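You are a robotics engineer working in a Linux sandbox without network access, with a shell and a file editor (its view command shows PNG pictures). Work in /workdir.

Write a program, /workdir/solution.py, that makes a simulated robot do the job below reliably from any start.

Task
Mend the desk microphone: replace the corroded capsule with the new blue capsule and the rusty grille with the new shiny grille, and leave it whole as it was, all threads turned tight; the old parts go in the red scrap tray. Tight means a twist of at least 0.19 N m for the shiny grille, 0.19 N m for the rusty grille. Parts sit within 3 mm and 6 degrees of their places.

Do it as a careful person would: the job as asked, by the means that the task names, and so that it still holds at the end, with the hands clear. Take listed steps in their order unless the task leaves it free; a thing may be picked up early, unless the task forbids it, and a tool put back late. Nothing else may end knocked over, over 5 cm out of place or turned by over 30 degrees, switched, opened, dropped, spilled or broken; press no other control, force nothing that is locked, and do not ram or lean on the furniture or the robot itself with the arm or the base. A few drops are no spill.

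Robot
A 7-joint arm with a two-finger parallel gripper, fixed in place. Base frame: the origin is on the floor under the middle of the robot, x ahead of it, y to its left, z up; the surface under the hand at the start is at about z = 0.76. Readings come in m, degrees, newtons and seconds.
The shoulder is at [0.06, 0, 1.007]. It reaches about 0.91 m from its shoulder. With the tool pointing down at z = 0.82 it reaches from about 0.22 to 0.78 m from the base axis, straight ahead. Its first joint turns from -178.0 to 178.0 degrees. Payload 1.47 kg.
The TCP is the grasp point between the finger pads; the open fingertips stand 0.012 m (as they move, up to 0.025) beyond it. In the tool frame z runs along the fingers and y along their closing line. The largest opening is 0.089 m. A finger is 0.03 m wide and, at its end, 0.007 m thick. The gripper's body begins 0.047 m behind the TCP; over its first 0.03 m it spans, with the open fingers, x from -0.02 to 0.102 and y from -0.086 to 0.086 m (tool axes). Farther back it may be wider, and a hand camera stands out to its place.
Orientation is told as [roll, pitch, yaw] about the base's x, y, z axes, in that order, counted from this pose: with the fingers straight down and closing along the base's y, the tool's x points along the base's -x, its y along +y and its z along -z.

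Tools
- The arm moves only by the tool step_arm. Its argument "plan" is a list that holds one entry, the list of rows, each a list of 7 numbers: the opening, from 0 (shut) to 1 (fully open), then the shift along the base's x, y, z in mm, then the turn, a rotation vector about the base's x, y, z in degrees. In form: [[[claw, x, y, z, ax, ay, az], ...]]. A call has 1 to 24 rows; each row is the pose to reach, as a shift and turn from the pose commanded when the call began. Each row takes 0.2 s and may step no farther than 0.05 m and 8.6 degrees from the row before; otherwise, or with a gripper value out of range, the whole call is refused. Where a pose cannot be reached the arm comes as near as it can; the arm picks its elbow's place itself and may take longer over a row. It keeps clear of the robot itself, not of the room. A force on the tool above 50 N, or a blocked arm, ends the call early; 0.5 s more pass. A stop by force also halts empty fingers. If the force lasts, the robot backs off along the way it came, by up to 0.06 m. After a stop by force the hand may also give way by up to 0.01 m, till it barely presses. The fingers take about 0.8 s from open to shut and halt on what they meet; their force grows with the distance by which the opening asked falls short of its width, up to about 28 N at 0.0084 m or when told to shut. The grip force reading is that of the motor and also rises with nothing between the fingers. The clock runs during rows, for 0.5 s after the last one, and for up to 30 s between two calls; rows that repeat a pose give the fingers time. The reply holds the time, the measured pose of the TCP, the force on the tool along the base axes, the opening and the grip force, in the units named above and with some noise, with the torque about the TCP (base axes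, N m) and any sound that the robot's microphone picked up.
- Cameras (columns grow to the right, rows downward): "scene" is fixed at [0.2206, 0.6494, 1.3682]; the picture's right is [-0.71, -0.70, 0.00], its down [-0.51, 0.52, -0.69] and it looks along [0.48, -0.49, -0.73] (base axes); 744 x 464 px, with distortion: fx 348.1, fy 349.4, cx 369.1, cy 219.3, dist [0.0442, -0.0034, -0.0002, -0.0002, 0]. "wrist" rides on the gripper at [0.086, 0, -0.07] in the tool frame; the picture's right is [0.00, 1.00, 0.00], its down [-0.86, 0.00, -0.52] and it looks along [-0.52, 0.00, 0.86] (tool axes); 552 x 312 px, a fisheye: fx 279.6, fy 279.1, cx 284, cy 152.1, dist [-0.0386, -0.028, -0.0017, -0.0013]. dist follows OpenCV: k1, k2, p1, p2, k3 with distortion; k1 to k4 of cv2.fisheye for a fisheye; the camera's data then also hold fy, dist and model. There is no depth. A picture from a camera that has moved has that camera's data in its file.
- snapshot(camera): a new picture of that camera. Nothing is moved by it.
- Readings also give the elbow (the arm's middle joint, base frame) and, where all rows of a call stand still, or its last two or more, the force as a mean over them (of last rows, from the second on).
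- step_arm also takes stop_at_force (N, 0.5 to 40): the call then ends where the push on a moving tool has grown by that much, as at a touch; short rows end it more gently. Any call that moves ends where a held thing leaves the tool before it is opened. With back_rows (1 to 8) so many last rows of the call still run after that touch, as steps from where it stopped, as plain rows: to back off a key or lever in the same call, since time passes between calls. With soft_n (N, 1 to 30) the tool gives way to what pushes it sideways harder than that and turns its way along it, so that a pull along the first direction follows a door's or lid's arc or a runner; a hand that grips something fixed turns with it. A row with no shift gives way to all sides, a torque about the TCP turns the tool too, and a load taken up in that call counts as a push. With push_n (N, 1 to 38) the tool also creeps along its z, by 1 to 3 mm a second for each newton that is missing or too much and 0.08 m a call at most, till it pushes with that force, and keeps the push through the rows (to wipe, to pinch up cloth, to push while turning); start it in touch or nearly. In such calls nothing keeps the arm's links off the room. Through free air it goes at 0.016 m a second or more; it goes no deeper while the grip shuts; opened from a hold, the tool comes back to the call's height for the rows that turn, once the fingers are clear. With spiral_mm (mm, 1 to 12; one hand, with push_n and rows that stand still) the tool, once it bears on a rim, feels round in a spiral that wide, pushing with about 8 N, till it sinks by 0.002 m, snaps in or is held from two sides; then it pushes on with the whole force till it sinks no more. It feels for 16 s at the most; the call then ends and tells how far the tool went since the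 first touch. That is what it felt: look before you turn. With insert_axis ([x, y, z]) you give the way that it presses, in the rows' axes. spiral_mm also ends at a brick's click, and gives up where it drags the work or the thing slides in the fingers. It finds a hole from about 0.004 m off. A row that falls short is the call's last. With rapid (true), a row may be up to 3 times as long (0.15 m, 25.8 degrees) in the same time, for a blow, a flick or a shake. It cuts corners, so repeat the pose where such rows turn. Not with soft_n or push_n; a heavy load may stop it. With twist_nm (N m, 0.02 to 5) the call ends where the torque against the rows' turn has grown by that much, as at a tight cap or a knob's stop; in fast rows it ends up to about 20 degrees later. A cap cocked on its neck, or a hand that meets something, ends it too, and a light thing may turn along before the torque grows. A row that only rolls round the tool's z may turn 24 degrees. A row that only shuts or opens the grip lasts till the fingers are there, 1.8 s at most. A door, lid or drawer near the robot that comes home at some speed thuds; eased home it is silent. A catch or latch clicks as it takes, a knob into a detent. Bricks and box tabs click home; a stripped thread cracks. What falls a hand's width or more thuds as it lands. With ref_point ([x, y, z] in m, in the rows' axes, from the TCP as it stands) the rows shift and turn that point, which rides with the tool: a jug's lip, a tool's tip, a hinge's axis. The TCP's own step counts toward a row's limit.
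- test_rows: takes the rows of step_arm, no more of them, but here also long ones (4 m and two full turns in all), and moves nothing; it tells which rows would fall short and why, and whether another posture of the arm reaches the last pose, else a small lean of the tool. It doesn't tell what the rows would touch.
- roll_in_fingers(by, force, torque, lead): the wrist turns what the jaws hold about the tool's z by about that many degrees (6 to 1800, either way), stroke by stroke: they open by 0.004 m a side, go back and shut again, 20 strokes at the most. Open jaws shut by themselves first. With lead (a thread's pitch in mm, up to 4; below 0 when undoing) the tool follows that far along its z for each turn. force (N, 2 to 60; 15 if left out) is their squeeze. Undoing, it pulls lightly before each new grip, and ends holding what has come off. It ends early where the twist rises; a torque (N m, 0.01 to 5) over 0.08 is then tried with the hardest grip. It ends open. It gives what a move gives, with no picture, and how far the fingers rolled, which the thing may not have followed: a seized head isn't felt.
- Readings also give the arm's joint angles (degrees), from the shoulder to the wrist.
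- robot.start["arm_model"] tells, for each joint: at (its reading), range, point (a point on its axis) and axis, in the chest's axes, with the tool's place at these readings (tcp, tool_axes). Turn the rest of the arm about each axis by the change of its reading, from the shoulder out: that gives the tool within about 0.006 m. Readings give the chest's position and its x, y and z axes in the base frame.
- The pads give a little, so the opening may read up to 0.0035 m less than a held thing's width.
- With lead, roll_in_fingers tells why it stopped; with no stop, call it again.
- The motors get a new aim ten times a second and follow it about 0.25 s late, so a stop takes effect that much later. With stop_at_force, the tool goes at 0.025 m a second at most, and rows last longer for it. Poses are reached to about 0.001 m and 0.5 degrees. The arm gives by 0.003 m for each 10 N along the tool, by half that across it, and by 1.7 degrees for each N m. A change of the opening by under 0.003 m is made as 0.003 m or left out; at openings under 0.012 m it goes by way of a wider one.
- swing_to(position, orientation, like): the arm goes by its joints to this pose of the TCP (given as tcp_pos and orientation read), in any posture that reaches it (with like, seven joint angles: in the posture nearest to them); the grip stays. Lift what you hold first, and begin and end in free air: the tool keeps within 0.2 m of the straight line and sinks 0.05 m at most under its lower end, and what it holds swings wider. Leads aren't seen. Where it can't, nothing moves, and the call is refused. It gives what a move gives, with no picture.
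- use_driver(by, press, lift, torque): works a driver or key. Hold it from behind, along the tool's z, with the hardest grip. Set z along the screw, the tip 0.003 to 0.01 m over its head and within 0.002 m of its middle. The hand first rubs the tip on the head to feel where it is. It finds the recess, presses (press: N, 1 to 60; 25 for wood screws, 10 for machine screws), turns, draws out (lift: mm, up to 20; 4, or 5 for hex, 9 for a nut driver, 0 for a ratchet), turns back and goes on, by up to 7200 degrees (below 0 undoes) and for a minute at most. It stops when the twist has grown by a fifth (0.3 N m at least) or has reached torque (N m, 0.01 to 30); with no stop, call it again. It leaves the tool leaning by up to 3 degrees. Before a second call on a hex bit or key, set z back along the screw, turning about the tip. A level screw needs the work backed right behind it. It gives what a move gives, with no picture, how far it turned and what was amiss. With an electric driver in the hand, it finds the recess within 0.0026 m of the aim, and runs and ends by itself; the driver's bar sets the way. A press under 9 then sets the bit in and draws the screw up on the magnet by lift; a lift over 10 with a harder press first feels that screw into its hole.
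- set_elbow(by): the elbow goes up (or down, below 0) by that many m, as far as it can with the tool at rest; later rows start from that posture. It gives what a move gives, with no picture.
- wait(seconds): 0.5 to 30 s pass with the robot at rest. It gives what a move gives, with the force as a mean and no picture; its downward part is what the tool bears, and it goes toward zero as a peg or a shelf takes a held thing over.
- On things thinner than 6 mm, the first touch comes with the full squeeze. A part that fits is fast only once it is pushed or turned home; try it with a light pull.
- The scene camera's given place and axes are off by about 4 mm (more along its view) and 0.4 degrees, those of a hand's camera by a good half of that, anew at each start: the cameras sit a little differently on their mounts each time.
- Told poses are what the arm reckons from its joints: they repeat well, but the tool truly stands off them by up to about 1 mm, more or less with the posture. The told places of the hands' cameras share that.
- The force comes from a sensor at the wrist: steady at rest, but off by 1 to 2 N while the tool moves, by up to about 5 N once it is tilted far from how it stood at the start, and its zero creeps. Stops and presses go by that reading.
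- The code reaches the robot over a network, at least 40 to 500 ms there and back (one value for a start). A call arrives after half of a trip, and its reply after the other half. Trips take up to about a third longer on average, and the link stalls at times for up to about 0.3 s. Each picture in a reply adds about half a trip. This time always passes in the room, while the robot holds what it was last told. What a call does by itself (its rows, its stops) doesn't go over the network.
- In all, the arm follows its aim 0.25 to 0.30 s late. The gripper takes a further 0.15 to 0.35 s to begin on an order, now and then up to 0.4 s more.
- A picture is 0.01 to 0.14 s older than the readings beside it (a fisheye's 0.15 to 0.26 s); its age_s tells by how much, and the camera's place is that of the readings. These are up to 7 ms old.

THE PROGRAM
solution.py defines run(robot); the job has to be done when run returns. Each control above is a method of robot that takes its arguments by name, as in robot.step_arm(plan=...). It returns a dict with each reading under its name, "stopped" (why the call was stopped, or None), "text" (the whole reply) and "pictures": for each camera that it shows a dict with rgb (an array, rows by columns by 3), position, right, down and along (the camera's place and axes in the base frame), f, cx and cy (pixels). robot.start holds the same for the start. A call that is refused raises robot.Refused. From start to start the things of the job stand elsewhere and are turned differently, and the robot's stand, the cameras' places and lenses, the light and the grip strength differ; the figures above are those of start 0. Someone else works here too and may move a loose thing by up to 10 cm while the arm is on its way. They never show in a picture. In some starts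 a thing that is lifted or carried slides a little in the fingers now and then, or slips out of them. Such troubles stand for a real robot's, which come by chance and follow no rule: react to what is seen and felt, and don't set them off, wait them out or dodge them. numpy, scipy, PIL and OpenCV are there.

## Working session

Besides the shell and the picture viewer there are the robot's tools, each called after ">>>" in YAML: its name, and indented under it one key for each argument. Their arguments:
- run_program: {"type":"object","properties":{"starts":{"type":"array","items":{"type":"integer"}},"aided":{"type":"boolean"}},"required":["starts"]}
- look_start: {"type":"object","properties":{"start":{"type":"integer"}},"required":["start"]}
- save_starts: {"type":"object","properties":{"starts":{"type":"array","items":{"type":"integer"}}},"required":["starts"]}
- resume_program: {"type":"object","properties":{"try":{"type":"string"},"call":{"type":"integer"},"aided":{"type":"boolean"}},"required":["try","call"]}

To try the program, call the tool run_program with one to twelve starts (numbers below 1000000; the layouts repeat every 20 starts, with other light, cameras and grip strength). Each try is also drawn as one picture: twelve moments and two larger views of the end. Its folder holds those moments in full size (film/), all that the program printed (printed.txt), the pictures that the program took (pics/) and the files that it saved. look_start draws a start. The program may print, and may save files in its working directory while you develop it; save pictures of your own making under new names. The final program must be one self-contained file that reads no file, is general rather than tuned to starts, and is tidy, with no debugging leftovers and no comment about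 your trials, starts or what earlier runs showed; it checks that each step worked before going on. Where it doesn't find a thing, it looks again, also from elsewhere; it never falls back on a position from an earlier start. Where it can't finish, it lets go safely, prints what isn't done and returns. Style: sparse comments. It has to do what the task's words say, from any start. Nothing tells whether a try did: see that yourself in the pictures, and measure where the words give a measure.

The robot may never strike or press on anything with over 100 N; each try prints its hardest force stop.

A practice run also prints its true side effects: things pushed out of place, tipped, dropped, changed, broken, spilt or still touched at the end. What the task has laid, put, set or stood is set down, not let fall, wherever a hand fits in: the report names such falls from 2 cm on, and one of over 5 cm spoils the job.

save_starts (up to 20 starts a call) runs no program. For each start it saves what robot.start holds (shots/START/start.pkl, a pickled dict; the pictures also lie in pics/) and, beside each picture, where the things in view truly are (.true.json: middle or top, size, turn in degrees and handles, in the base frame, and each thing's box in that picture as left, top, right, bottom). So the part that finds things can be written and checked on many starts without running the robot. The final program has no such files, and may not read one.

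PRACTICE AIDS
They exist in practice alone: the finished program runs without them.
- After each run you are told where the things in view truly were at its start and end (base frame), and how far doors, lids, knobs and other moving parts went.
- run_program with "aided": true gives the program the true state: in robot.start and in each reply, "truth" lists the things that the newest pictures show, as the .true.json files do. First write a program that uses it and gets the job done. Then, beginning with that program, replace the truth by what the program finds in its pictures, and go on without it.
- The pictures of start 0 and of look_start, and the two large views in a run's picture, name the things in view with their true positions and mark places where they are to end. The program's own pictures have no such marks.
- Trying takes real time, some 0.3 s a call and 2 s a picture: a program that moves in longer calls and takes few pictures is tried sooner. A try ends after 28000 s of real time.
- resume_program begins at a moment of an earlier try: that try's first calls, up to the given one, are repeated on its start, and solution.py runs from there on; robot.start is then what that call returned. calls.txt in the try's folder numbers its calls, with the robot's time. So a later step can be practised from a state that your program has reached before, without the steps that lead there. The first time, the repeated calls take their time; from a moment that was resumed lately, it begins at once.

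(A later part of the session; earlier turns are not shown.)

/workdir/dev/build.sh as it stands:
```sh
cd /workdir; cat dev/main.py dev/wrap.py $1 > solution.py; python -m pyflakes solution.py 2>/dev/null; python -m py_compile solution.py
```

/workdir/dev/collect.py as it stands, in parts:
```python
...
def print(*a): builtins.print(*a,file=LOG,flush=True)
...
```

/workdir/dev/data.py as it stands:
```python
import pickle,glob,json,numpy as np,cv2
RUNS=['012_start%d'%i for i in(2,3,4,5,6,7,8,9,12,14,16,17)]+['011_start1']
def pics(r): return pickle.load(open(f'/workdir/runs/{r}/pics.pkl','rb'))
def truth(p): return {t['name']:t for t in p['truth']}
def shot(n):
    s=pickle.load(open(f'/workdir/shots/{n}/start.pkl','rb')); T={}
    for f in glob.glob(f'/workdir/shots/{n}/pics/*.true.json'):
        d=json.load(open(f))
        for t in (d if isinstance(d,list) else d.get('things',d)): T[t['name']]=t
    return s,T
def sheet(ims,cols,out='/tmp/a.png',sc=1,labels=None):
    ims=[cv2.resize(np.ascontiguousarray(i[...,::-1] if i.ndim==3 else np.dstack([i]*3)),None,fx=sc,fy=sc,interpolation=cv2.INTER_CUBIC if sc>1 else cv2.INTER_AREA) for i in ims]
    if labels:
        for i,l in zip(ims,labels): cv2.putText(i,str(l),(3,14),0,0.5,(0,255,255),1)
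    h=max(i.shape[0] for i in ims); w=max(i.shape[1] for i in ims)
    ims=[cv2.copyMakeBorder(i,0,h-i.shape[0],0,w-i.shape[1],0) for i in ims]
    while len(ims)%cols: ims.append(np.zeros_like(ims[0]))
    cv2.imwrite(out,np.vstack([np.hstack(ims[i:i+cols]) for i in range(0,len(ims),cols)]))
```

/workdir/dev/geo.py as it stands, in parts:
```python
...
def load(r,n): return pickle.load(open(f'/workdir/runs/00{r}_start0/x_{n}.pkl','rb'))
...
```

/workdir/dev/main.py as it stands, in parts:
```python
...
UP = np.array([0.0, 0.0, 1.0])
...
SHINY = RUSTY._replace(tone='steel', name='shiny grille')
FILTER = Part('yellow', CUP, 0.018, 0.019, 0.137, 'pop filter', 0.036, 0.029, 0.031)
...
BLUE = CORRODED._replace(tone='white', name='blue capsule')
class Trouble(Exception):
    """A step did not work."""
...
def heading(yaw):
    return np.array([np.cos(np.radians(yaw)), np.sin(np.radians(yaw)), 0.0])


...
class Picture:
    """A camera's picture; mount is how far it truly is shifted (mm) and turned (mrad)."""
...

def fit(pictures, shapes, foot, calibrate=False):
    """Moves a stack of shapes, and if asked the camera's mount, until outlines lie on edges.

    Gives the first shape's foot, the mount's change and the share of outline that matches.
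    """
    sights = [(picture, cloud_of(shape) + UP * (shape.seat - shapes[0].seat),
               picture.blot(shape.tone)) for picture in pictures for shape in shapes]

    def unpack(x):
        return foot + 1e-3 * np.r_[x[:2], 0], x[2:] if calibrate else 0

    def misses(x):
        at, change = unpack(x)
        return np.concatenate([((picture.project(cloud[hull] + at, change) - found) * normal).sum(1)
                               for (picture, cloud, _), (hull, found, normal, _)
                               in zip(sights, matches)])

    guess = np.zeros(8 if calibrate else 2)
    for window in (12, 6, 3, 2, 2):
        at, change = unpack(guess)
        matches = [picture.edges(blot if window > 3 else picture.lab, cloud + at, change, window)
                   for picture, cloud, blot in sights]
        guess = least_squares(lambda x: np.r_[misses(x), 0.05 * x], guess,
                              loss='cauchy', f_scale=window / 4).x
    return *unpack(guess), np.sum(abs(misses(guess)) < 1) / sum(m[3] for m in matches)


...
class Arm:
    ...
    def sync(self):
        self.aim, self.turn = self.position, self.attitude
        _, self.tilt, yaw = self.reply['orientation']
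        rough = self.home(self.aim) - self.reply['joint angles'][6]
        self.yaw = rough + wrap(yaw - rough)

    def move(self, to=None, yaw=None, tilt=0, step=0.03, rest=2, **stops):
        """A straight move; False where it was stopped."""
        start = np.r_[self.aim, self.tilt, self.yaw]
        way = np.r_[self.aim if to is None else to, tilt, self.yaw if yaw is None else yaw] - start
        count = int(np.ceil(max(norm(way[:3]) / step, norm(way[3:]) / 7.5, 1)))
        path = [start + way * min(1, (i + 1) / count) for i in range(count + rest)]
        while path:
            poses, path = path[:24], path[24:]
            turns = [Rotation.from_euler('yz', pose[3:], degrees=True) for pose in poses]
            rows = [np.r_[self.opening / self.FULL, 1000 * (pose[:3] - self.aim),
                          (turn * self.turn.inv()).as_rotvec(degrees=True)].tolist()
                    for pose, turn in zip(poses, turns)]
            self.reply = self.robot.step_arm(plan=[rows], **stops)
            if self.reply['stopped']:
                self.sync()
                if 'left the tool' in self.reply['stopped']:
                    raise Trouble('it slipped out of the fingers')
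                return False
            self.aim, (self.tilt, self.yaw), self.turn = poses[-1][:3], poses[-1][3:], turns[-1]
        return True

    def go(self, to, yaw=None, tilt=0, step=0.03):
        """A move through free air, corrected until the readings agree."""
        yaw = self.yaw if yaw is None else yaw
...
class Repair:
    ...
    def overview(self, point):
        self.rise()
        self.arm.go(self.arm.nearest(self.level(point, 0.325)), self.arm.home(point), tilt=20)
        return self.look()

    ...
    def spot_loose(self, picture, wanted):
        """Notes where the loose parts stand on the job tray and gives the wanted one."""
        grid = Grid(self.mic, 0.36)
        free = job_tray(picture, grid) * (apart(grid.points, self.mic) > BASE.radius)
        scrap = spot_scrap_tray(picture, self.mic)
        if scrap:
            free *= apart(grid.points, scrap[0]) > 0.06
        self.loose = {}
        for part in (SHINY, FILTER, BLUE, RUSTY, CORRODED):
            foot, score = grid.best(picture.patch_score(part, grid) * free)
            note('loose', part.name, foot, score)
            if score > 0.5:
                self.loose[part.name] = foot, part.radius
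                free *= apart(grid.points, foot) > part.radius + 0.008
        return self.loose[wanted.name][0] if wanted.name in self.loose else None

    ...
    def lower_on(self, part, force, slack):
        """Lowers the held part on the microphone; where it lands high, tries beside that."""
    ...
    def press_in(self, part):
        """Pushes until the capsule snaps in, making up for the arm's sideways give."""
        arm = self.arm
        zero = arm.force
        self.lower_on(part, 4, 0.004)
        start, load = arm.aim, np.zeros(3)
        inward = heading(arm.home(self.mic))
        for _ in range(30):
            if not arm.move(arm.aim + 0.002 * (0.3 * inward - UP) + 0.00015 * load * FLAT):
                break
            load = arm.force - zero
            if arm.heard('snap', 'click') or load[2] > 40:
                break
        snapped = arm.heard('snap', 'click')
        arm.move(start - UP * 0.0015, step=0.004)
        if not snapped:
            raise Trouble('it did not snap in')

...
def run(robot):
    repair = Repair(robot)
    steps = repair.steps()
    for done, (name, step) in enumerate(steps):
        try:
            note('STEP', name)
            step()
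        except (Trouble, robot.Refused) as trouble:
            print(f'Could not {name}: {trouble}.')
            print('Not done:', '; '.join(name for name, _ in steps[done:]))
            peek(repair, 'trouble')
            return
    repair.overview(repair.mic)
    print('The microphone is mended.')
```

```bash
cd /workdir && grep -h -o "stopped in row.*" runs/00*/printed.txt runs/01*/printed.txt | sed -E 's/row [0-9]+/row N/' | sort | uniq -c | sort -rn | cut -c1-260 | head; cd dev; python - <<'EOF'
s=open('main.py').read()
s=s.replace("""            if self.reply['stopped']:
                self.sync()
                if 'left the tool' in self.reply['stopped']:
                    raise Trouble('it slipped out of the fingers')
                return False
""","""            if self.reply['stopped']:
                self.sync()
                if 'left the tool' in self.reply['stopped']:
                    raise Trouble('it slipped out of the fingers')
                if "row's line" in self.reply['stopped'] and norm(way[3:]) < 1:
                    line = way[:3] / norm(way[:3])
                    self.aim = start[:3] + line * ((self.aim - start[:3]) @ line)
                    (self.tilt, self.yaw), self.turn = poses[-1][3:], turns[-1]
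                return False
""")
s=s.replace("if score > 0.5:\n                self.loose","if score > 0.65:\n                self.loose")
s=s.replace("    repair.overview(repair.mic)\n","")
s=s.replace("self.lower_on(part, 4, 0.004)","self.lower_on(part, 4, 0.0055)")
open('main.py','w').write(s)
EOF
cat > sumlog.py <<'EOF'
import sys,re,glob,numpy as np
for f in sorted([f for r in sys.argv[1:] for f in glob.glob(f'/workdir/runs/{r}_start*/log.txt')],key=lambda f:int(re.findall(r'start(\d+)',f)[0])):
    L=open(f).read().split('\n'); out=[]; last={}; held={}; tw=[]
    for i,l in enumerate(L):
        m=re.match(r'\s+# TRUE (.*?) (\[.*?\]) yaw (\S+) tilt (\S+) rel (\[.*\]) w (\S+) tooltilt (\S+)',l)
        if m:
            n=m[1]; rel=np.array(eval(m[5])); w=float(m[6]); t=abs(float(m[4])-abs(float(m[7])))
            W,Z={'grille':(.054,0),'filter':(.036,-13),'capsule':(.024,-20.5)}.get(n.split()[1],(9,0))
            inhand=abs(w-W)<.004 and np.linalg.norm(rel)<45
            if inhand:
                if t>2.5 or abs(rel-[0,0,Z]).max()>1.6: out.append(f'HAND {n.split()[0]} {(rel-[0,0,Z]).tolist()} t{t:.0f}')
            elif not held.get(n) or float(m[4])>1: out.append(f'MOVED {n.split()[0]} {m[2]} t{m[4]}')
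            held[n]=inhand
        if '# landed' in l: out.append('L%.1f'%(1e3*eval(l[l.index('['):])[2]))
        if '# crown' in l: out.append('crown%.1f'%(1e3*float(l.split()[-1])))
        if '# TROUBLE' in l or '# slid' in l: out.append(l.strip()[2:90])
        if 'HEARD' in l: out.append(l.split('HEARD')[1].strip()[:30]+'%.0f'%float(re.findall(r'F=\[.*, (\S+)\] M',l)[0]))
        if 'stopped' in l and not l.endswith('force') and 'torque grew' not in l: out.append('STOP '+l.split(']')[0]+l.split('stopped')[1][:70])
        if '[screw_on' in l or '[tighten' in l: tw.append(float(re.findall(r'M=\[.*, (\S+)\] w',l)[0]))
    g=re.findall(r'close_on.*g=(\S+)','\n'.join(L))
    print(f.split('/')[3],'g',g[:1],' '.join(out),'| tw',tw[-3:])
EOF
sh build.sh; python sumlog.py 014 | cut -c1-100 >/dev/null
```

```text
     26 stopped in row N: the force on the tool changed by as much as was asked
      2 stopped in row N: the force on the tool changed by as much as was asked; the commanded pose now lies on the row's line, as far along as the tool got"]
      2 stopped in row N: the force on the tool changed by as much as was asked; the commanded pose now lies on the row's line, as far along as the tool got
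      1 stopped in row N: the torque grew by the amount askedTraceback (most recent call last):
  File "/workdir/dev/sumlog.py", line 8, in <module>
    W,Z={'grille':(.054,0),'filter':(.036,-13),'capsule':(.024,-20.5)}.get(n.split()[1],(9,0))
                                                                           ~~~~~~~~~^^^
IndexError: list index out of range
```

>>> run_program:
  starts: [10,11,13,18,20,21,22,23,24,25,26,27]
  aided: true

```text
start 10: the program ran to its end; ended at 479 s after 259 calls; force stops 0; side effects: none; picture: runs/015_start10/film.png
truly, at the start (base frame, m): blue capsule middle [0.242, 0.49, 0.781], turned -45.0 degrees; shiny grille middle [0.309, 0.542, 0.794], turned -45.0 degrees; rusty grille middle [0.411, 0.412, 0.922], turned -45.0 degrees; mic scrap top [0.523, 0.294, 0.769], turned -45.0 degrees
truly, at the end (base frame, m): shiny grille middle [0.412, 0.412, 0.922], turned 78.0 degrees; corroded capsule middle [0.497, 0.277, 0.784], turned -50.0 degrees; rusty grille middle [0.539, 0.316, 0.798], turned -150.0 degrees; mic scrap top [0.523, 0.294, 0.769], turned -45.0 degrees; desk microphone middle [0.412, 0.412, 0.833], turned -46.0 degrees; microphone job tray middle [0.396, 0.396, 0.767], turned -45.0 degrees; red scrap tray middle [0.523, 0.294, 0.777], turned -45.0 degrees; flat screwdriver middle [0.541, 0.591, 0.775], turned 50.0 degrees; pliers middle [0.599, 0.518, 0.768], turned 35.0 degrees; cross screwdriver middle [0.495, 0.622, 0.775], turned 39.0 degrees; insulating tape middle [0.629, 0.417, 0.769], turned -45.0 degrees; block battery middle [0.687, 0.332, 0.768], turned -35.0 degrees; insulating tape middle [0.693, 0.467, 0.769], turned -45.0 degrees; steel parts dish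 middle [0.353, 0.736, 0.781], turned -45.0 degrees; block battery middle [0.743, 0.36, 0.768], turned -65.0 degrees; old timer board middle [0.583, 0.725, 0.764], turned -20.0 degrees
The microphone is mended.

start 11: the program ran to its end; ended at 537 s after 244 calls; force stops 0; side effects: none; picture: runs/015_start11/film.png
truly, at the start (base frame, m): blue capsule middle [0.313, 0.419, 0.781], turned -45.0 degrees; shiny grille middle [0.38, 0.472, 0.794], turned -45.0 degrees; rusty grille middle [0.482, 0.341, 0.922], turned -45.0 degrees; mic scrap top [0.594, 0.224, 0.769], turned -45.0 degrees; desk microphone middle [0.482, 0.341, 0.833], turned -45.0 degrees; microphone job tray middle [0.467, 0.325, 0.767], turned -45.0 degrees
truly, at the end (base frame, m): shiny grille middle [0.483, 0.341, 0.922], turned 76.0 degrees; corroded capsule middle [0.567, 0.206, 0.784], turned -38.0 degrees; rusty grille middle [0.608, 0.245, 0.798], turned -148.0 degrees; mic scrap top [0.594, 0.224, 0.769], turned -45.0 degrees; desk microphone middle [0.483, 0.341, 0.833], turned -46.0 degrees; microphone job tray middle [0.467, 0.325, 0.767], turned -45.0 degrees; red scrap tray middle [0.594, 0.224, 0.777], turned -45.0 degrees; flat screwdriver middle [0.611, 0.52, 0.775], turned 50.0 degrees; pliers middle [0.67, 0.447, 0.768], turned 35.0 degrees; cross screwdriver middle [0.565, 0.552, 0.775], turned 39.0 degrees; insulating tape middle [0.7, 0.347, 0.769], turned -45.0 degrees; block battery middle [0.758, 0.261, 0.768], turned -35.0 degrees; insulating tape middle [0.764, 0.396, 0.769], turned -45.0 degrees; steel parts dish middle [0.424, 0.665, 0.781], turned -45.0 degrees; block battery middle [0.814, 0.289, 0.768], turned -65.0 degrees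; old timer board middle [0.654, 0.654, 0.764], turned -20.0 degrees
The microphone is mended.

start 13: the program ran to its end; ended at 523 s after 259 calls; force stops 0; side effects: none; picture: runs/015_start13/film.png
truly, at the start (base frame, m): blue capsule middle [0.242, 0.49, 0.781], turned -45.0 degrees; shiny grille middle [0.309, 0.542, 0.794], turned -45.0 degrees; rusty grille middle [0.411, 0.412, 0.922], turned -45.0 degrees; mic scrap top [0.523, 0.294, 0.769], turned -45.0 degrees
truly, at the end (base frame, m): shiny grille middle [0.411, 0.412, 0.922], turned 53.0 degrees; corroded capsule middle [0.498, 0.277, 0.784], turned -50.0 degrees; rusty grille middle [0.537, 0.316, 0.798], turned -150.0 degrees; mic scrap top [0.523, 0.294, 0.769], turned -45.0 degrees; desk microphone middle [0.411, 0.412, 0.833], turned -46.0 degrees; microphone job tray middle [0.396, 0.396, 0.767], turned -45.0 degrees; red scrap tray middle [0.523, 0.294, 0.777], turned -45.0 degrees; flat screwdriver middle [0.541, 0.591, 0.775], turned 50.0 degrees; pliers middle [0.599, 0.518, 0.768], turned 35.0 degrees; cross screwdriver middle [0.495, 0.622, 0.775], turned 39.0 degrees; insulating tape middle [0.629, 0.417, 0.769], turned -45.0 degrees; block battery middle [0.687, 0.332, 0.768], turned -35.0 degrees; insulating tape middle [0.693, 0.467, 0.769], turned -45.0 degrees; steel parts dish middle [0.353, 0.736, 0.781], turned -45.0 degrees; block battery middle [0.743, 0.36, 0.768], turned -65.0 degrees; old timer board middle [0.583, 0.725, 0.764], turned -20.0 degrees
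The microphone is mended.

start 18: the program ran to its end; ended at 588 s after 265 calls; force stops 0; side effects: none; picture: runs/015_start18/film.png
truly, at the start (base frame, m): blue capsule middle [0.313, 0.49, 0.781], turned -45.0 degrees; shiny grille middle [0.38, 0.543, 0.794], turned -45.0 degrees; rusty grille middle [0.482, 0.412, 0.922], turned -45.0 degrees; mic scrap top [0.594, 0.294, 0.769], turned -45.0 degrees; desk microphone middle [0.482, 0.412, 0.833], turned -45.0 degrees; microphone job tray middle [0.467, 0.396, 0.767], turned -45.0 degrees; red scrap tray middle [0.594, 0.294, 0.777], turned -45.0 degrees
truly, at the end (base frame, m): shiny grille middle [0.481, 0.411, 0.922], turned 78.0 degrees; corroded capsule middle [0.567, 0.276, 0.784], turned -43.0 degrees; rusty grille middle [0.607, 0.315, 0.798], turned -148.0 degrees; mic scrap top [0.594, 0.294, 0.769], turned -45.0 degrees; desk microphone middle [0.481, 0.411, 0.833], turned -46.0 degrees; microphone job tray middle [0.466, 0.396, 0.767], turned -45.0 degrees; red scrap tray middle [0.594, 0.294, 0.777], turned -45.0 degrees; flat screwdriver middle [0.611, 0.591, 0.775], turned 50.0 degrees; pliers middle [0.67, 0.518, 0.768], turned 35.0 degrees; cross screwdriver middle [0.565, 0.622, 0.775], turned 39.0 degrees; insulating tape middle [0.7, 0.417, 0.769], turned -45.0 degrees; block battery middle [0.758, 0.332, 0.768], turned -35.0 degrees; insulating tape middle [0.763, 0.467, 0.769], turned -45.0 degrees; steel parts dish middle [0.424, 0.736, 0.781], turned -45.0 degrees; block battery middle [0.814, 0.36, 0.768], turned -65.0 degrees; old timer board middle [0.654, 0.725, 0.764], turned -20.0 degrees
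The microphone is mended.

start 20: the program ran to its end; ended at 596 s after 260 calls; force stops 0; side effects: none; picture: runs/015_start20/film.png
truly, at the start (base frame, m): blue capsule middle [0.242, 0.419, 0.781], turned -45.0 degrees; shiny grille middle [0.309, 0.472, 0.794], turned -45.0 degrees; rusty grille middle [0.411, 0.341, 0.922], turned -45.0 degrees; mic scrap top [0.523, 0.224, 0.769], turned -45.0 degrees; desk microphone middle [0.411, 0.341, 0.833], turned -45.0 degrees; microphone job tray middle [0.396, 0.325, 0.767], turned -45.0 degrees; red scrap tray middle [0.523, 0.224, 0.777], turned -45.0 degrees
truly, at the end (base frame, m): shiny grille middle [0.411, 0.341, 0.922], turned 76.0 degrees; corroded capsule middle [0.495, 0.203, 0.784], turned -44.0 degrees; rusty grille middle [0.536, 0.246, 0.798], turned -145.0 degrees; mic scrap top [0.523, 0.223, 0.769], turned -45.0 degrees; desk microphone middle [0.411, 0.341, 0.833], turned -46.0 degrees; microphone job tray middle [0.396, 0.325, 0.767], turned -45.0 degrees; red scrap tray middle [0.523, 0.223, 0.777], turned -45.0 degrees; flat screwdriver middle [0.541, 0.52, 0.775], turned 50.0 degrees; pliers middle [0.599, 0.447, 0.768], turned 35.0 degrees; cross screwdriver middle [0.495, 0.552, 0.775], turned 39.0 degrees; insulating tape middle [0.629, 0.347, 0.769], turned -45.0 degrees; block battery middle [0.687, 0.261, 0.768], turned -35.0 degrees; insulating tape middle [0.693, 0.396, 0.769], turned -45.0 degrees; steel parts dish middle [0.353, 0.665, 0.781], turned -45.0 degrees; block battery middle [0.743, 0.289, 0.768], turned -65.0 degrees; old timer board middle [0.583, 0.654, 0.764], turned -20.0 degrees
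The microphone is mended.

start 21: the program ran to its end; ended at 494 s after 253 calls; force stops 0; side effects: none; picture: runs/015_start21/film.png
truly, at the start (base frame, m): blue capsule middle [0.242, 0.349, 0.781], turned -45.0 degrees; shiny grille middle [0.309, 0.401, 0.794], turned -45.0 degrees; rusty grille middle [0.411, 0.27, 0.922], turned -45.0 degrees; mic scrap top [0.523, 0.153, 0.769], turned -45.0 degrees; desk microphone middle [0.411, 0.27, 0.833], turned -45.0 degrees; microphone job tray middle [0.396, 0.255, 0.767], turned -45.0 degrees; red scrap tray middle [0.523, 0.153, 0.777], turned -45.0 degrees
truly, at the end (base frame, m): shiny grille middle [0.411, 0.27, 0.922], turned 52.0 degrees; corroded capsule middle [0.498, 0.136, 0.784], turned -37.0 degrees; rusty grille middle [0.536, 0.175, 0.798], turned -138.0 degrees; mic scrap top [0.523, 0.153, 0.769], turned -45.0 degrees; desk microphone middle [0.411, 0.27, 0.833], turned -46.0 degrees; microphone job tray middle [0.396, 0.254, 0.767], turned -45.0 degrees; red scrap tray middle [0.523, 0.153, 0.777], turned -45.0 degrees; flat screwdriver middle [0.541, 0.449, 0.775], turned 50.0 degrees; pliers middle [0.599, 0.376, 0.768], turned 35.0 degrees; cross screwdriver middle [0.495, 0.481, 0.775], turned 39.0 degrees; insulating tape middle [0.629, 0.276, 0.769], turned -45.0 degrees; block battery middle [0.687, 0.19, 0.768], turned -35.0 degrees; insulating tape middle [0.693, 0.326, 0.769], turned -45.0 degrees; steel parts dish middle [0.353, 0.594, 0.781], turned -45.0 degrees; block battery middle [0.743, 0.218, 0.768], turned -65.0 degrees; old timer board middle [0.583, 0.584, 0.764], turned -20.0 degrees
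The microphone is mended.

start 22: the program ran to its end; ended at 557 s after 249 calls; force stops 0; side effects: none; picture: runs/015_start22/film.png
truly, at the start (base frame, m): blue capsule middle [0.207, 0.525, 0.781], turned -45.0 degrees; shiny grille middle [0.273, 0.578, 0.794], turned -45.0 degrees; rusty grille middle [0.376, 0.447, 0.922], turned -45.0 degrees; mic scrap top [0.488, 0.33, 0.769], turned -45.0 degrees; red scrap tray middle [0.488, 0.33, 0.777], turned -45.0 degrees; microphone leaflet middle [0.697, 0.122, 0.893], turned -45.0 degrees; desk microphone middle [0.376, 0.447, 0.833], turned -45.0 degrees
truly, at the end (base frame, m): shiny grille middle [0.376, 0.447, 0.922], turned 79.0 degrees; corroded capsule middle [0.46, 0.311, 0.784], turned -55.0 degrees; rusty grille middle [0.501, 0.352, 0.798], turned -154.0 degrees; mic scrap top [0.488, 0.33, 0.769], turned -45.0 degrees; desk microphone middle [0.376, 0.447, 0.833], turned -46.0 degrees; microphone job tray middle [0.361, 0.431, 0.767], turned -45.0 degrees; red scrap tray middle [0.488, 0.33, 0.777], turned -45.0 degrees; flat screwdriver middle [0.505, 0.626, 0.775], turned 50.0 degrees; pliers middle [0.564, 0.553, 0.768], turned 35.0 degrees; cross screwdriver middle [0.459, 0.658, 0.775], turned 39.0 degrees; insulating tape middle [0.594, 0.453, 0.769], turned -45.0 degrees; block battery middle [0.652, 0.367, 0.768], turned -35.0 degrees; insulating tape middle [0.657, 0.502, 0.769], turned -45.0 degrees; steel parts dish middle [0.318, 0.771, 0.781], turned -45.0 degrees; block battery middle [0.708, 0.395, 0.768], turned -65.0 degrees; old timer board middle [0.548, 0.76, 0.764], turned -20.0 degrees
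The microphone is mended.

start 23: the program ran to its end; ended at 334 s after 185 calls; force stops 0; side effects: mic capsule is still touched; picture: runs/015_start23/film.png
truly, at the start (base frame, m): blue capsule middle [0.242, 0.561, 0.781], turned -45.0 degrees; shiny grille middle [0.309, 0.613, 0.794], turned -45.0 degrees; rusty grille middle [0.411, 0.482, 0.922], turned -45.0 degrees; mic scrap top [0.523, 0.365, 0.769], turned -45.0 degrees
truly, at the end (base frame, m): pop filter middle [0.286, 0.525, 0.781], turned -36.0 degrees; blue capsule middle [0.408, 0.484, 0.921], turned -92.0 degrees; shiny grille middle [0.309, 0.613, 0.794], turned -45.0 degrees; corroded capsule middle [0.494, 0.345, 0.784], turned -58.0 degrees; rusty grille middle [0.537, 0.386, 0.798], turned -157.0 degrees; mic scrap top [0.523, 0.365, 0.769], turned -45.0 degrees; desk microphone middle [0.411, 0.482, 0.833], turned -45.0 degrees; microphone job tray middle [0.396, 0.467, 0.767], turned -45.0 degrees; red scrap tray middle [0.523, 0.365, 0.777], turned -45.0 degrees; flat screwdriver middle [0.541, 0.661, 0.775], turned 50.0 degrees; pliers middle [0.599, 0.588, 0.768], turned 35.0 degrees; cross screwdriver middle [0.495, 0.693, 0.775], turned 39.0 degrees; insulating tape middle [0.629, 0.488, 0.769], turned -45.0 degrees; block battery middle [0.687, 0.402, 0.768], turned -35.0 degrees; insulating tape middle [0.693, 0.538, 0.769], turned -45.0 degrees; steel parts dish middle [0.353, 0.806, 0.781], turned -45.0 degrees
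Could not press the blue capsule in: it does not go down on its seat.
Not done: press the blue capsule in; put the pop filter back; screw the shiny grille tight

start 24: the program ran to its end; ended at 542 s after 261 calls; force stops 0; side effects: none; picture: runs/015_start24/film.png
truly, at the start (base frame, m): blue capsule middle [0.313, 0.49, 0.781], turned -45.0 degrees; shiny grille middle [0.38, 0.543, 0.794], turned -45.0 degrees; rusty grille middle [0.482, 0.412, 0.922], turned -45.0 degrees; mic scrap top [0.594, 0.294, 0.769], turned -45.0 degrees; desk microphone middle [0.482, 0.412, 0.833], turned -45.0 degrees; red scrap tray middle [0.594, 0.294, 0.777], turned -45.0 degrees
truly, at the end (base frame, m): shiny grille middle [0.482, 0.411, 0.922], turned 77.0 degrees; corroded capsule middle [0.566, 0.275, 0.784], turned -44.0 degrees; rusty grille middle [0.606, 0.317, 0.798], turned -145.0 degrees; mic scrap top [0.594, 0.294, 0.769], turned -45.0 degrees; desk microphone middle [0.482, 0.411, 0.833], turned -46.0 degrees; microphone job tray middle [0.467, 0.396, 0.767], turned -45.0 degrees; red scrap tray middle [0.594, 0.294, 0.777], turned -45.0 degrees; flat screwdriver middle [0.611, 0.591, 0.775], turned 50.0 degrees; pliers middle [0.67, 0.518, 0.768], turned 35.0 degrees; cross screwdriver middle [0.565, 0.622, 0.775], turned 39.0 degrees; insulating tape middle [0.7, 0.417, 0.769], turned -45.0 degrees; block battery middle [0.758, 0.332, 0.768], turned -35.0 degrees; insulating tape middle [0.763, 0.467, 0.769], turned -45.0 degrees; steel parts dish middle [0.424, 0.736, 0.781], turned -45.0 degrees; block battery middle [0.814, 0.36, 0.768], turned -65.0 degrees; old timer board middle [0.654, 0.725, 0.764], turned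 -20.0 degrees
The microphone is mended.

start 25: the program ran to its end; ended at 525 s after 251 calls; force stops 0; side effects: none; picture: runs/015_start25/film.png
truly, at the start (base frame, m): blue capsule middle [0.313, 0.49, 0.781], turned -45.0 degrees; shiny grille middle [0.38, 0.542, 0.794], turned -45.0 degrees; rusty grille middle [0.482, 0.412, 0.922], turned -45.0 degrees; mic scrap top [0.594, 0.294, 0.769], turned -45.0 degrees
truly, at the end (base frame, m): shiny grille middle [0.483, 0.412, 0.922], turned 78.0 degrees; corroded capsule middle [0.567, 0.276, 0.784], turned -44.0 degrees; rusty grille middle [0.608, 0.316, 0.798], turned -147.0 degrees; mic scrap top [0.594, 0.294, 0.769], turned -45.0 degrees; desk microphone middle [0.483, 0.412, 0.833], turned -46.0 degrees; microphone job tray middle [0.467, 0.396, 0.767], turned -45.0 degrees; red scrap tray middle [0.594, 0.294, 0.777], turned -45.0 degrees; flat screwdriver middle [0.612, 0.59, 0.775], turned 50.0 degrees; pliers middle [0.67, 0.518, 0.768], turned 35.0 degrees; cross screwdriver middle [0.566, 0.622, 0.775], turned 39.0 degrees; insulating tape middle [0.7, 0.417, 0.769], turned -45.0 degrees; block battery middle [0.758, 0.331, 0.768], turned -35.0 degrees; insulating tape middle [0.764, 0.467, 0.769], turned -45.0 degrees; steel parts dish middle [0.424, 0.735, 0.781], turned -45.0 degrees; block battery middle [0.814, 0.359, 0.768], turned -65.0 degrees; glass fuse middle [0.849, 0.424, 0.763], turned -45.0 degrees
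The microphone is mended.

start 26: the program ran to its end; ended at 588 s after 266 calls; force stops 0; side effects: none; picture: runs/015_start26/film.png
truly, at the start (base frame, m): blue capsule middle [0.242, 0.49, 0.781], turned -45.0 degrees; shiny grille middle [0.309, 0.542, 0.794], turned -45.0 degrees; rusty grille middle [0.411, 0.412, 0.922], turned -45.0 degrees; mic scrap top [0.523, 0.294, 0.769], turned -45.0 degrees
truly, at the end (base frame, m): shiny grille middle [0.411, 0.412, 0.922], turned 78.0 degrees; corroded capsule middle [0.496, 0.276, 0.784], turned -50.0 degrees; rusty grille middle [0.535, 0.315, 0.798], turned -150.0 degrees; mic scrap top [0.523, 0.294, 0.769], turned -45.0 degrees; desk microphone middle [0.411, 0.412, 0.833], turned -46.0 degrees; microphone job tray middle [0.396, 0.396, 0.767], turned -45.0 degrees; red scrap tray middle [0.523, 0.294, 0.777], turned -45.0 degrees; flat screwdriver middle [0.541, 0.591, 0.775], turned 50.0 degrees; pliers middle [0.599, 0.518, 0.768], turned 35.0 degrees; cross screwdriver middle [0.495, 0.622, 0.775], turned 39.0 degrees; insulating tape middle [0.629, 0.417, 0.769], turned -45.0 degrees; insulating tape middle [0.693, 0.467, 0.769], turned -45.0 degrees; block battery middle [0.687, 0.332, 0.768], turned -35.0 degrees; steel parts dish middle [0.353, 0.736, 0.781], turned -45.0 degrees; block battery middle [0.743, 0.36, 0.768], turned -65.0 degrees; glass fuse middle [0.778, 0.425, 0.763], turned -45.0 degrees
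The microphone is mended.

start 27: the program ran to its end; ended at 490 s after 251 calls; force stops 0; side effects: none; picture: runs/015_start27/film.png
truly, at the start (base frame, m): blue capsule middle [0.278, 0.455, 0.781], turned -45.0 degrees; shiny grille middle [0.344, 0.507, 0.794], turned -45.0 degrees; rusty grille middle [0.447, 0.376, 0.922], turned -45.0 degrees; mic scrap top [0.559, 0.259, 0.769], turned -45.0 degrees; desk microphone middle [0.447, 0.376, 0.833], turned -45.0 degrees; microphone job tray middle [0.431, 0.361, 0.767], turned -45.0 degrees
truly, at the end (base frame, m): shiny grille middle [0.447, 0.376, 0.922], turned 78.0 degrees; corroded capsule middle [0.531, 0.242, 0.784], turned -43.0 degrees; rusty grille middle [0.573, 0.282, 0.798], turned -144.0 degrees; mic scrap top [0.559, 0.259, 0.769], turned -45.0 degrees; desk microphone middle [0.447, 0.376, 0.833], turned -46.0 degrees; microphone job tray middle [0.431, 0.361, 0.767], turned -45.0 degrees; red scrap tray middle [0.559, 0.259, 0.777], turned -45.0 degrees; flat screwdriver middle [0.576, 0.555, 0.775], turned 50.0 degrees; pliers middle [0.634, 0.482, 0.768], turned 35.0 degrees; cross screwdriver middle [0.53, 0.587, 0.775], turned 39.0 degrees; insulating tape middle [0.665, 0.382, 0.769], turned -45.0 degrees; block battery middle [0.722, 0.296, 0.768], turned -35.0 degrees; insulating tape middle [0.728, 0.432, 0.769], turned -45.0 degrees; steel parts dish middle [0.389, 0.7, 0.781], turned -45.0 degrees; block battery middle [0.778, 0.324, 0.768], turned -65.0 degrees; old timer board middle [0.618, 0.69, 0.764], turned -20.0 degrees
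The microphone is mended.
```

```bash
cd /workdir; python dev/sumlog.py 015
```

```text
015_start10 g ['27.4'] pop-0 L0.2 snap27 HAND pop [-0.0, -0.0, 2.0] t0 L-0.5 L3.4 crown0.1 | tw [0.33, 0.32, 0.58]
015_start11 g ['27.7'] pop-0 L1.2 snap15 L-0.4 L3.5 crown-0.2 | tw [0.39, 0.36, 0.77]
015_start13 g ['27.7'] pop-1 L4.7 snap26 MOVED shiny [0.346, 0.504, 0.794] t0 L-0.3 L3.5 crown0.1 | tw [0.32, 0.33, 0.77]
015_start18 g ['27.7'] HAND pop [-2.0, -0.0, -1.0] t0 pop-1 HAND corroded [-2.0, -1.0, -0.5] t1 HAND corroded [-2.0, 0.0, -0.5] t1 L1.7 snap29 L0.1 L4.8 crown-0.2 | tw [0.34, 0.41, 0.97]
015_start20 g ['27.8'] HAND pop [-2.0, 1.0, 0.0] t0 pop-0 L4.1 snap25 L0.2 L3.3 crown0.1 | tw [0.33, 0.32, 0.62]
015_start21 g ['27.9'] HAND pop [-2.0, 0.0, 1.0] t0 HAND pop [-2.0, -0.0, 1.0] t0 HAND pop [-2.0, -0.0, 1.0] t0 pop-1 L4.2 snap22 MOVED shiny [0.366, 0.375, 0.794] t0 L-0.2 L4.7 crown0.1 | tw [0.34, 0.31, 0.52]
015_start22 g ['28.0'] HAND pop [2.0, -0.0, -3.0] t0 HAND pop [1.0, 0.0, -3.0] t0 HAND pop [1.0, -1.0, -3.0] t0 pop0 HAND blue [-0.0, -0.0, -2.5] t0 L3.2 snap26 L-0.1 L3.7 crown-0.0 | tw [0.31, 0.34, 0.44]
015_start23 g ['28.0'] HAND pop [-0.0, -0.0, 2.0] t0 pop-0 HAND blue [-1.0, -1.0, -6.5] t0 L7.9 L10.9 L12.8 L8.3 L13.1 L11.7 L14.1 L14.3 L13.3 HAND blue [-2.0, -0.0, -5.5] t2 | tw []
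015_start24 g ['28.4'] pop0 L0.4 snap23 MOVED shiny [0.349, 0.546, 0.794] t0 L0.0 L4.8 crown0.1 | tw [0.3, 0.33, 0.78]
015_start25 g ['27.5'] pop-0 L0.1 snap27 L0.1 HAND shiny [-0.0, -0.0, -2.0] t0 L4.8 crown-0.3 | tw [0.33, 0.32, 0.54]
015_start26 g ['27.4'] pop-0 L0.4 snap26 L0.4 L4.0 crown-0.0 | tw [0.3, 0.33, 0.81]
015_start27 g ['27.7'] pop-0 L4.1 snap17 L-0.0 L3.4 crown-0.2 | tw [0.32, 0.35, 0.43]
```

```bash
cd /workdir/dev && cat >> data.py <<'EOF'
def pics2(r):
    P=pickle.load(open(f'/workdir/runs/{r}/pics.pkl','rb'))
    for p in P: p['rgb']=cv2.imdecode(p['rgb'],1)
    L=[l for l in open(f'/workdir/runs/{r}/log.txt') if '# calibrate' in l][-1]; import re
    a=[np.array(eval(x)) for x in re.findall(r'\[.*?\]',L)]
    return P,a[0],a[1]
def runs(*ids): return [f.split('/')[-1] for i in ids for f in sorted(glob.glob(f'/workdir/runs/{i}_start*'))]
EOF
python - <<'EOF'
s=open('main.py').read()
s=s.replace("def fit(pictures, shapes, foot, calibrate=False):","def fit(pictures, shapes, foot, ways=np.eye(3)[:2], calibrate=False):")
s=s.replace("return foot + 1e-3 * np.r_[x[:2], 0], x[2:] if calibrate else 0","return foot + 1e-3 * x[:len(ways)] @ ways, x[len(ways):] if calibrate else 0")
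s=s.replace("guess = np.zeros(8 if calibrate else 2)","guess = np.zeros(len(ways) + 6 * calibrate)")
open('main.py','w').write(s)
EOF
cat > t4.py <<'EOF'
from data import *; from main import *; import main
np.set_printoptions(precision=1,suppress=True,linewidth=200,sign=' ',floatmode='fixed')
for part in (BLUE,FILTER,SHINY):
  print(part.name)
  for r in runs('014','015')[(0 if part is BLUE else 8):]:
    P,m,mt=pics2(r); out=[]
    for p in P:
        T=truth(p).get(part.name)
        if not T or abs(p['width']-part.width)>.003 or abs(p['ori'][1])>3 or 'install' not in p['name']: continue
        pic=Picture(p,mt); foot=p['tcp']-UP*part.grip; X=-heading(p['ori'][2]); Y=heading(p['ori'][2]+90)
        for ways in(np.array([X,Y,UP]),np.array([Y,UP])):
            f,_,q=max([fit([pic],[part],foot-UP*d,ways) for d in(0,.005,.01,.015)],key=lambda x:x[2])
            out.append(f"{ways@(f-foot)*1e3} {q:.2f}")
        out.append('T%.0f |'%(1e3*(T['foot_top_z'][0]-foot[2])))
    print(r[9:],*out)
EOF
python t4.py
```

```text
blue capsule
1 [ 1.4  0.0  1.5] 1.00 [ 0.0  0.2] 1.00 T1 | [ 0.7 -0.1  1.1] 1.00 [-0.1  0.4] 1.00 T1 |
12 [ 0.5  0.3  0.9] 1.00 [ 0.3  0.4] 1.00 T1 | [ 0.6 -0.1  0.9] 0.99 [-0.1  0.3] 0.94 T1 |
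15 [ 0.0 -0.2 -0.1] 1.00 [-0.2 -0.2] 1.00 T0 | [ 1.7 -0.1  1.1] 1.00 [-0.1 -0.4] 0.91 T0 |
19 [ 0.4  0.1  0.8] 1.00 [ 0.1  0.5] 1.00 T1 | [ 0.5 -0.1  1.1] 1.00 [-0.1  0.6] 1.00 T1 |
10 [-3.3 -4.0 -8.4] 0.19 [ 0.0 -5.0] 0.23 T2 | [ 0.7  0.1  0.8] 0.99 [ 0.0  0.2] 0.96 T2 |
11 [ 0.2  0.1  0.9] 1.00 [ 0.1  0.7] 1.00 T1 | [ 1.9  0.1  1.2] 1.00 [ 0.1 -0.5] 0.98 T-0 |
13 [-34.4   1.1 -28.1] 0.54 [-0.1 -0.6] 1.00 T0 | [-0.5 -0.1 -0.3] 1.00 [-0.1  0.1] 1.00 T0 |
18 [-0.5 -0.3  0.2] 1.00 [-0.3  0.5] 1.00 T1 | [-0.1 -0.0 -0.8] 1.00 [-0.0 -0.8] 1.00 T-1 |
20 [-0.5  0.1 -0.3] 1.00 [ 0.1  0.2] 1.00 T1 | [ 0.6  0.0  1.2] 1.00 [ 0.0  0.7] 1.00 T2 |
21 [-0.1 -0.3 -0.2] 1.00 [-0.3 -0.0] 1.00 T2 | [ 0.1  0.1  0.2] 1.00 [ 0.1  0.1] 1.00 T1 |
22 [-36.1   2.9 -34.2] 0.46 [-0.2  0.8] 1.00 T1 | [ 0.2 -0.2 -2.7] 0.99 [-0.2 -2.8] 0.99 T-2 |
23 [-1.0 -0.4 -0.1] 1.00 [-0.4  0.8] 0.99 T3 | [-58.0  -4.9 -56.8] 0.44 [-0.5 -7.6] 0.92 T-6 |
24 [ 0.0 -0.0 -0.0] 1.00 [-0.0 -0.0] 1.00 T1 | [ 1.7 -0.1  1.8] 1.00 [-0.1  0.2] 0.89 T1 |
25 [-0.3  0.5  0.4] 1.00 [ 0.5  0.6] 1.00 T1 | [ 1.0  1.0  1.7] 1.00 [ 0.9  0.8] 1.00 T1 |
26 [-0.7 -0.1 -0.3] 1.00 [-0.1  0.3] 1.00 T1 | [ 0.2  0.2  0.6] 1.00 [ 0.2  0.4] 1.00 T1 |
27 [-0.0  0.2 -0.0] 1.00 [ 0.2 -0.0] 1.00 T1 | [ 1.7  0.1  1.4] 1.00 [ 0.0 -0.1] 1.00 T1 |
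pop filter
20 [-14.0   0.2  -9.3] 0.43 [ 0.1 -0.4] 0.52 T0 | [-0.9  0.4 -0.7] 0.66 [ 0.5 -0.0] 0.58 T0 |
21 [-1.0 -0.1 -0.5] 0.65 [ 0.1  0.3] 0.57 T1 | [-0.6 -0.2 -0.2] 0.68 [-0.2  0.3] 0.68 T1 |
22 [-0.0 -0.1 -0.4] 0.67 [-0.1 -0.4] 0.68 T-0 | [ 0.4  0.5  0.1] 0.68 [ 0.5 -0.2] 0.67 T-0 |
23
24 [-0.3  0.2 -0.3] 0.68 [ 0.2 -0.1] 0.68 T1 | [ 0.6 -0.1  0.3] 0.66 [-0.1 -0.2] 0.66 T0 |
25 [-0.8  0.3 -1.2] 0.65 [ 0.3 -0.5] 0.64 T-0 | [-0.6  0.2 -0.8] 0.65 [ 0.3 -0.3] 0.63 T-1 |
26 [-0.7 -0.1 -1.1] 0.61 [-0.2 -0.5] 0.59 T-0 | [-1.1 -0.0 -0.4] 0.65 [ 0.3  0.5] 0.51 T-0 |
27 [-0.3  0.1 -0.7] 0.59 [ 0.1 -0.5] 0.59 T-0 | [ 0.6  0.2  0.3] 0.64 [ 0.2 -0.2] 0.65 T-0 |
shiny grille
20 [-2.0 -0.3 -0.8] 0.31 [-0.3  1.8] 0.24 T0 | [-6.4 -0.9 -6.7] 0.25 [-0.1  1.4] 0.20 T-0 |
21 [-2.4 -0.5 -3.4] 0.43 [-0.3 -2.3] 0.30 T-1 | [-2.1 -0.0 -9.7] 0.17 [ 0.7 -6.8] 0.21 T-1 |
22 [-1.7 -0.0 -0.5] 0.40 [-0.3  1.7] 0.28 T-0 | [-1.1  0.2 -0.3] 0.38 [ 1.8 -4.7] 0.30 T-1 |
23
24 [-2.7  0.1 -2.4] 0.45 [ 0.3 -1.3] 0.29 T-1 | [-7.1 -1.4 -8.4] 0.31 [ 0.3 -1.4] 0.21 T-2 |
25 [-1.9  0.4 -1.2] 0.38 [ 0.4  1.5] 0.25 T-0 | [ -2.5  -0.3 -12.0] 0.19 [ 1.2 -7.7] 0.20 T-3 |
26 [-2.3  0.1 -2.0] 0.47 [ 0.2 -1.0] 0.33 T-1 | [-7.8  1.2 -9.7] 0.21 [  0.4 -10.6] 0.14 T-1 |
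27 [-1.8  0.2 -0.5] 0.40 [ 0.1  1.8] 0.26 T-0 | [-6.9 -1.2 -6.9] 0.27 [ -0.2 -10.7] 0.14 T-1 |
```

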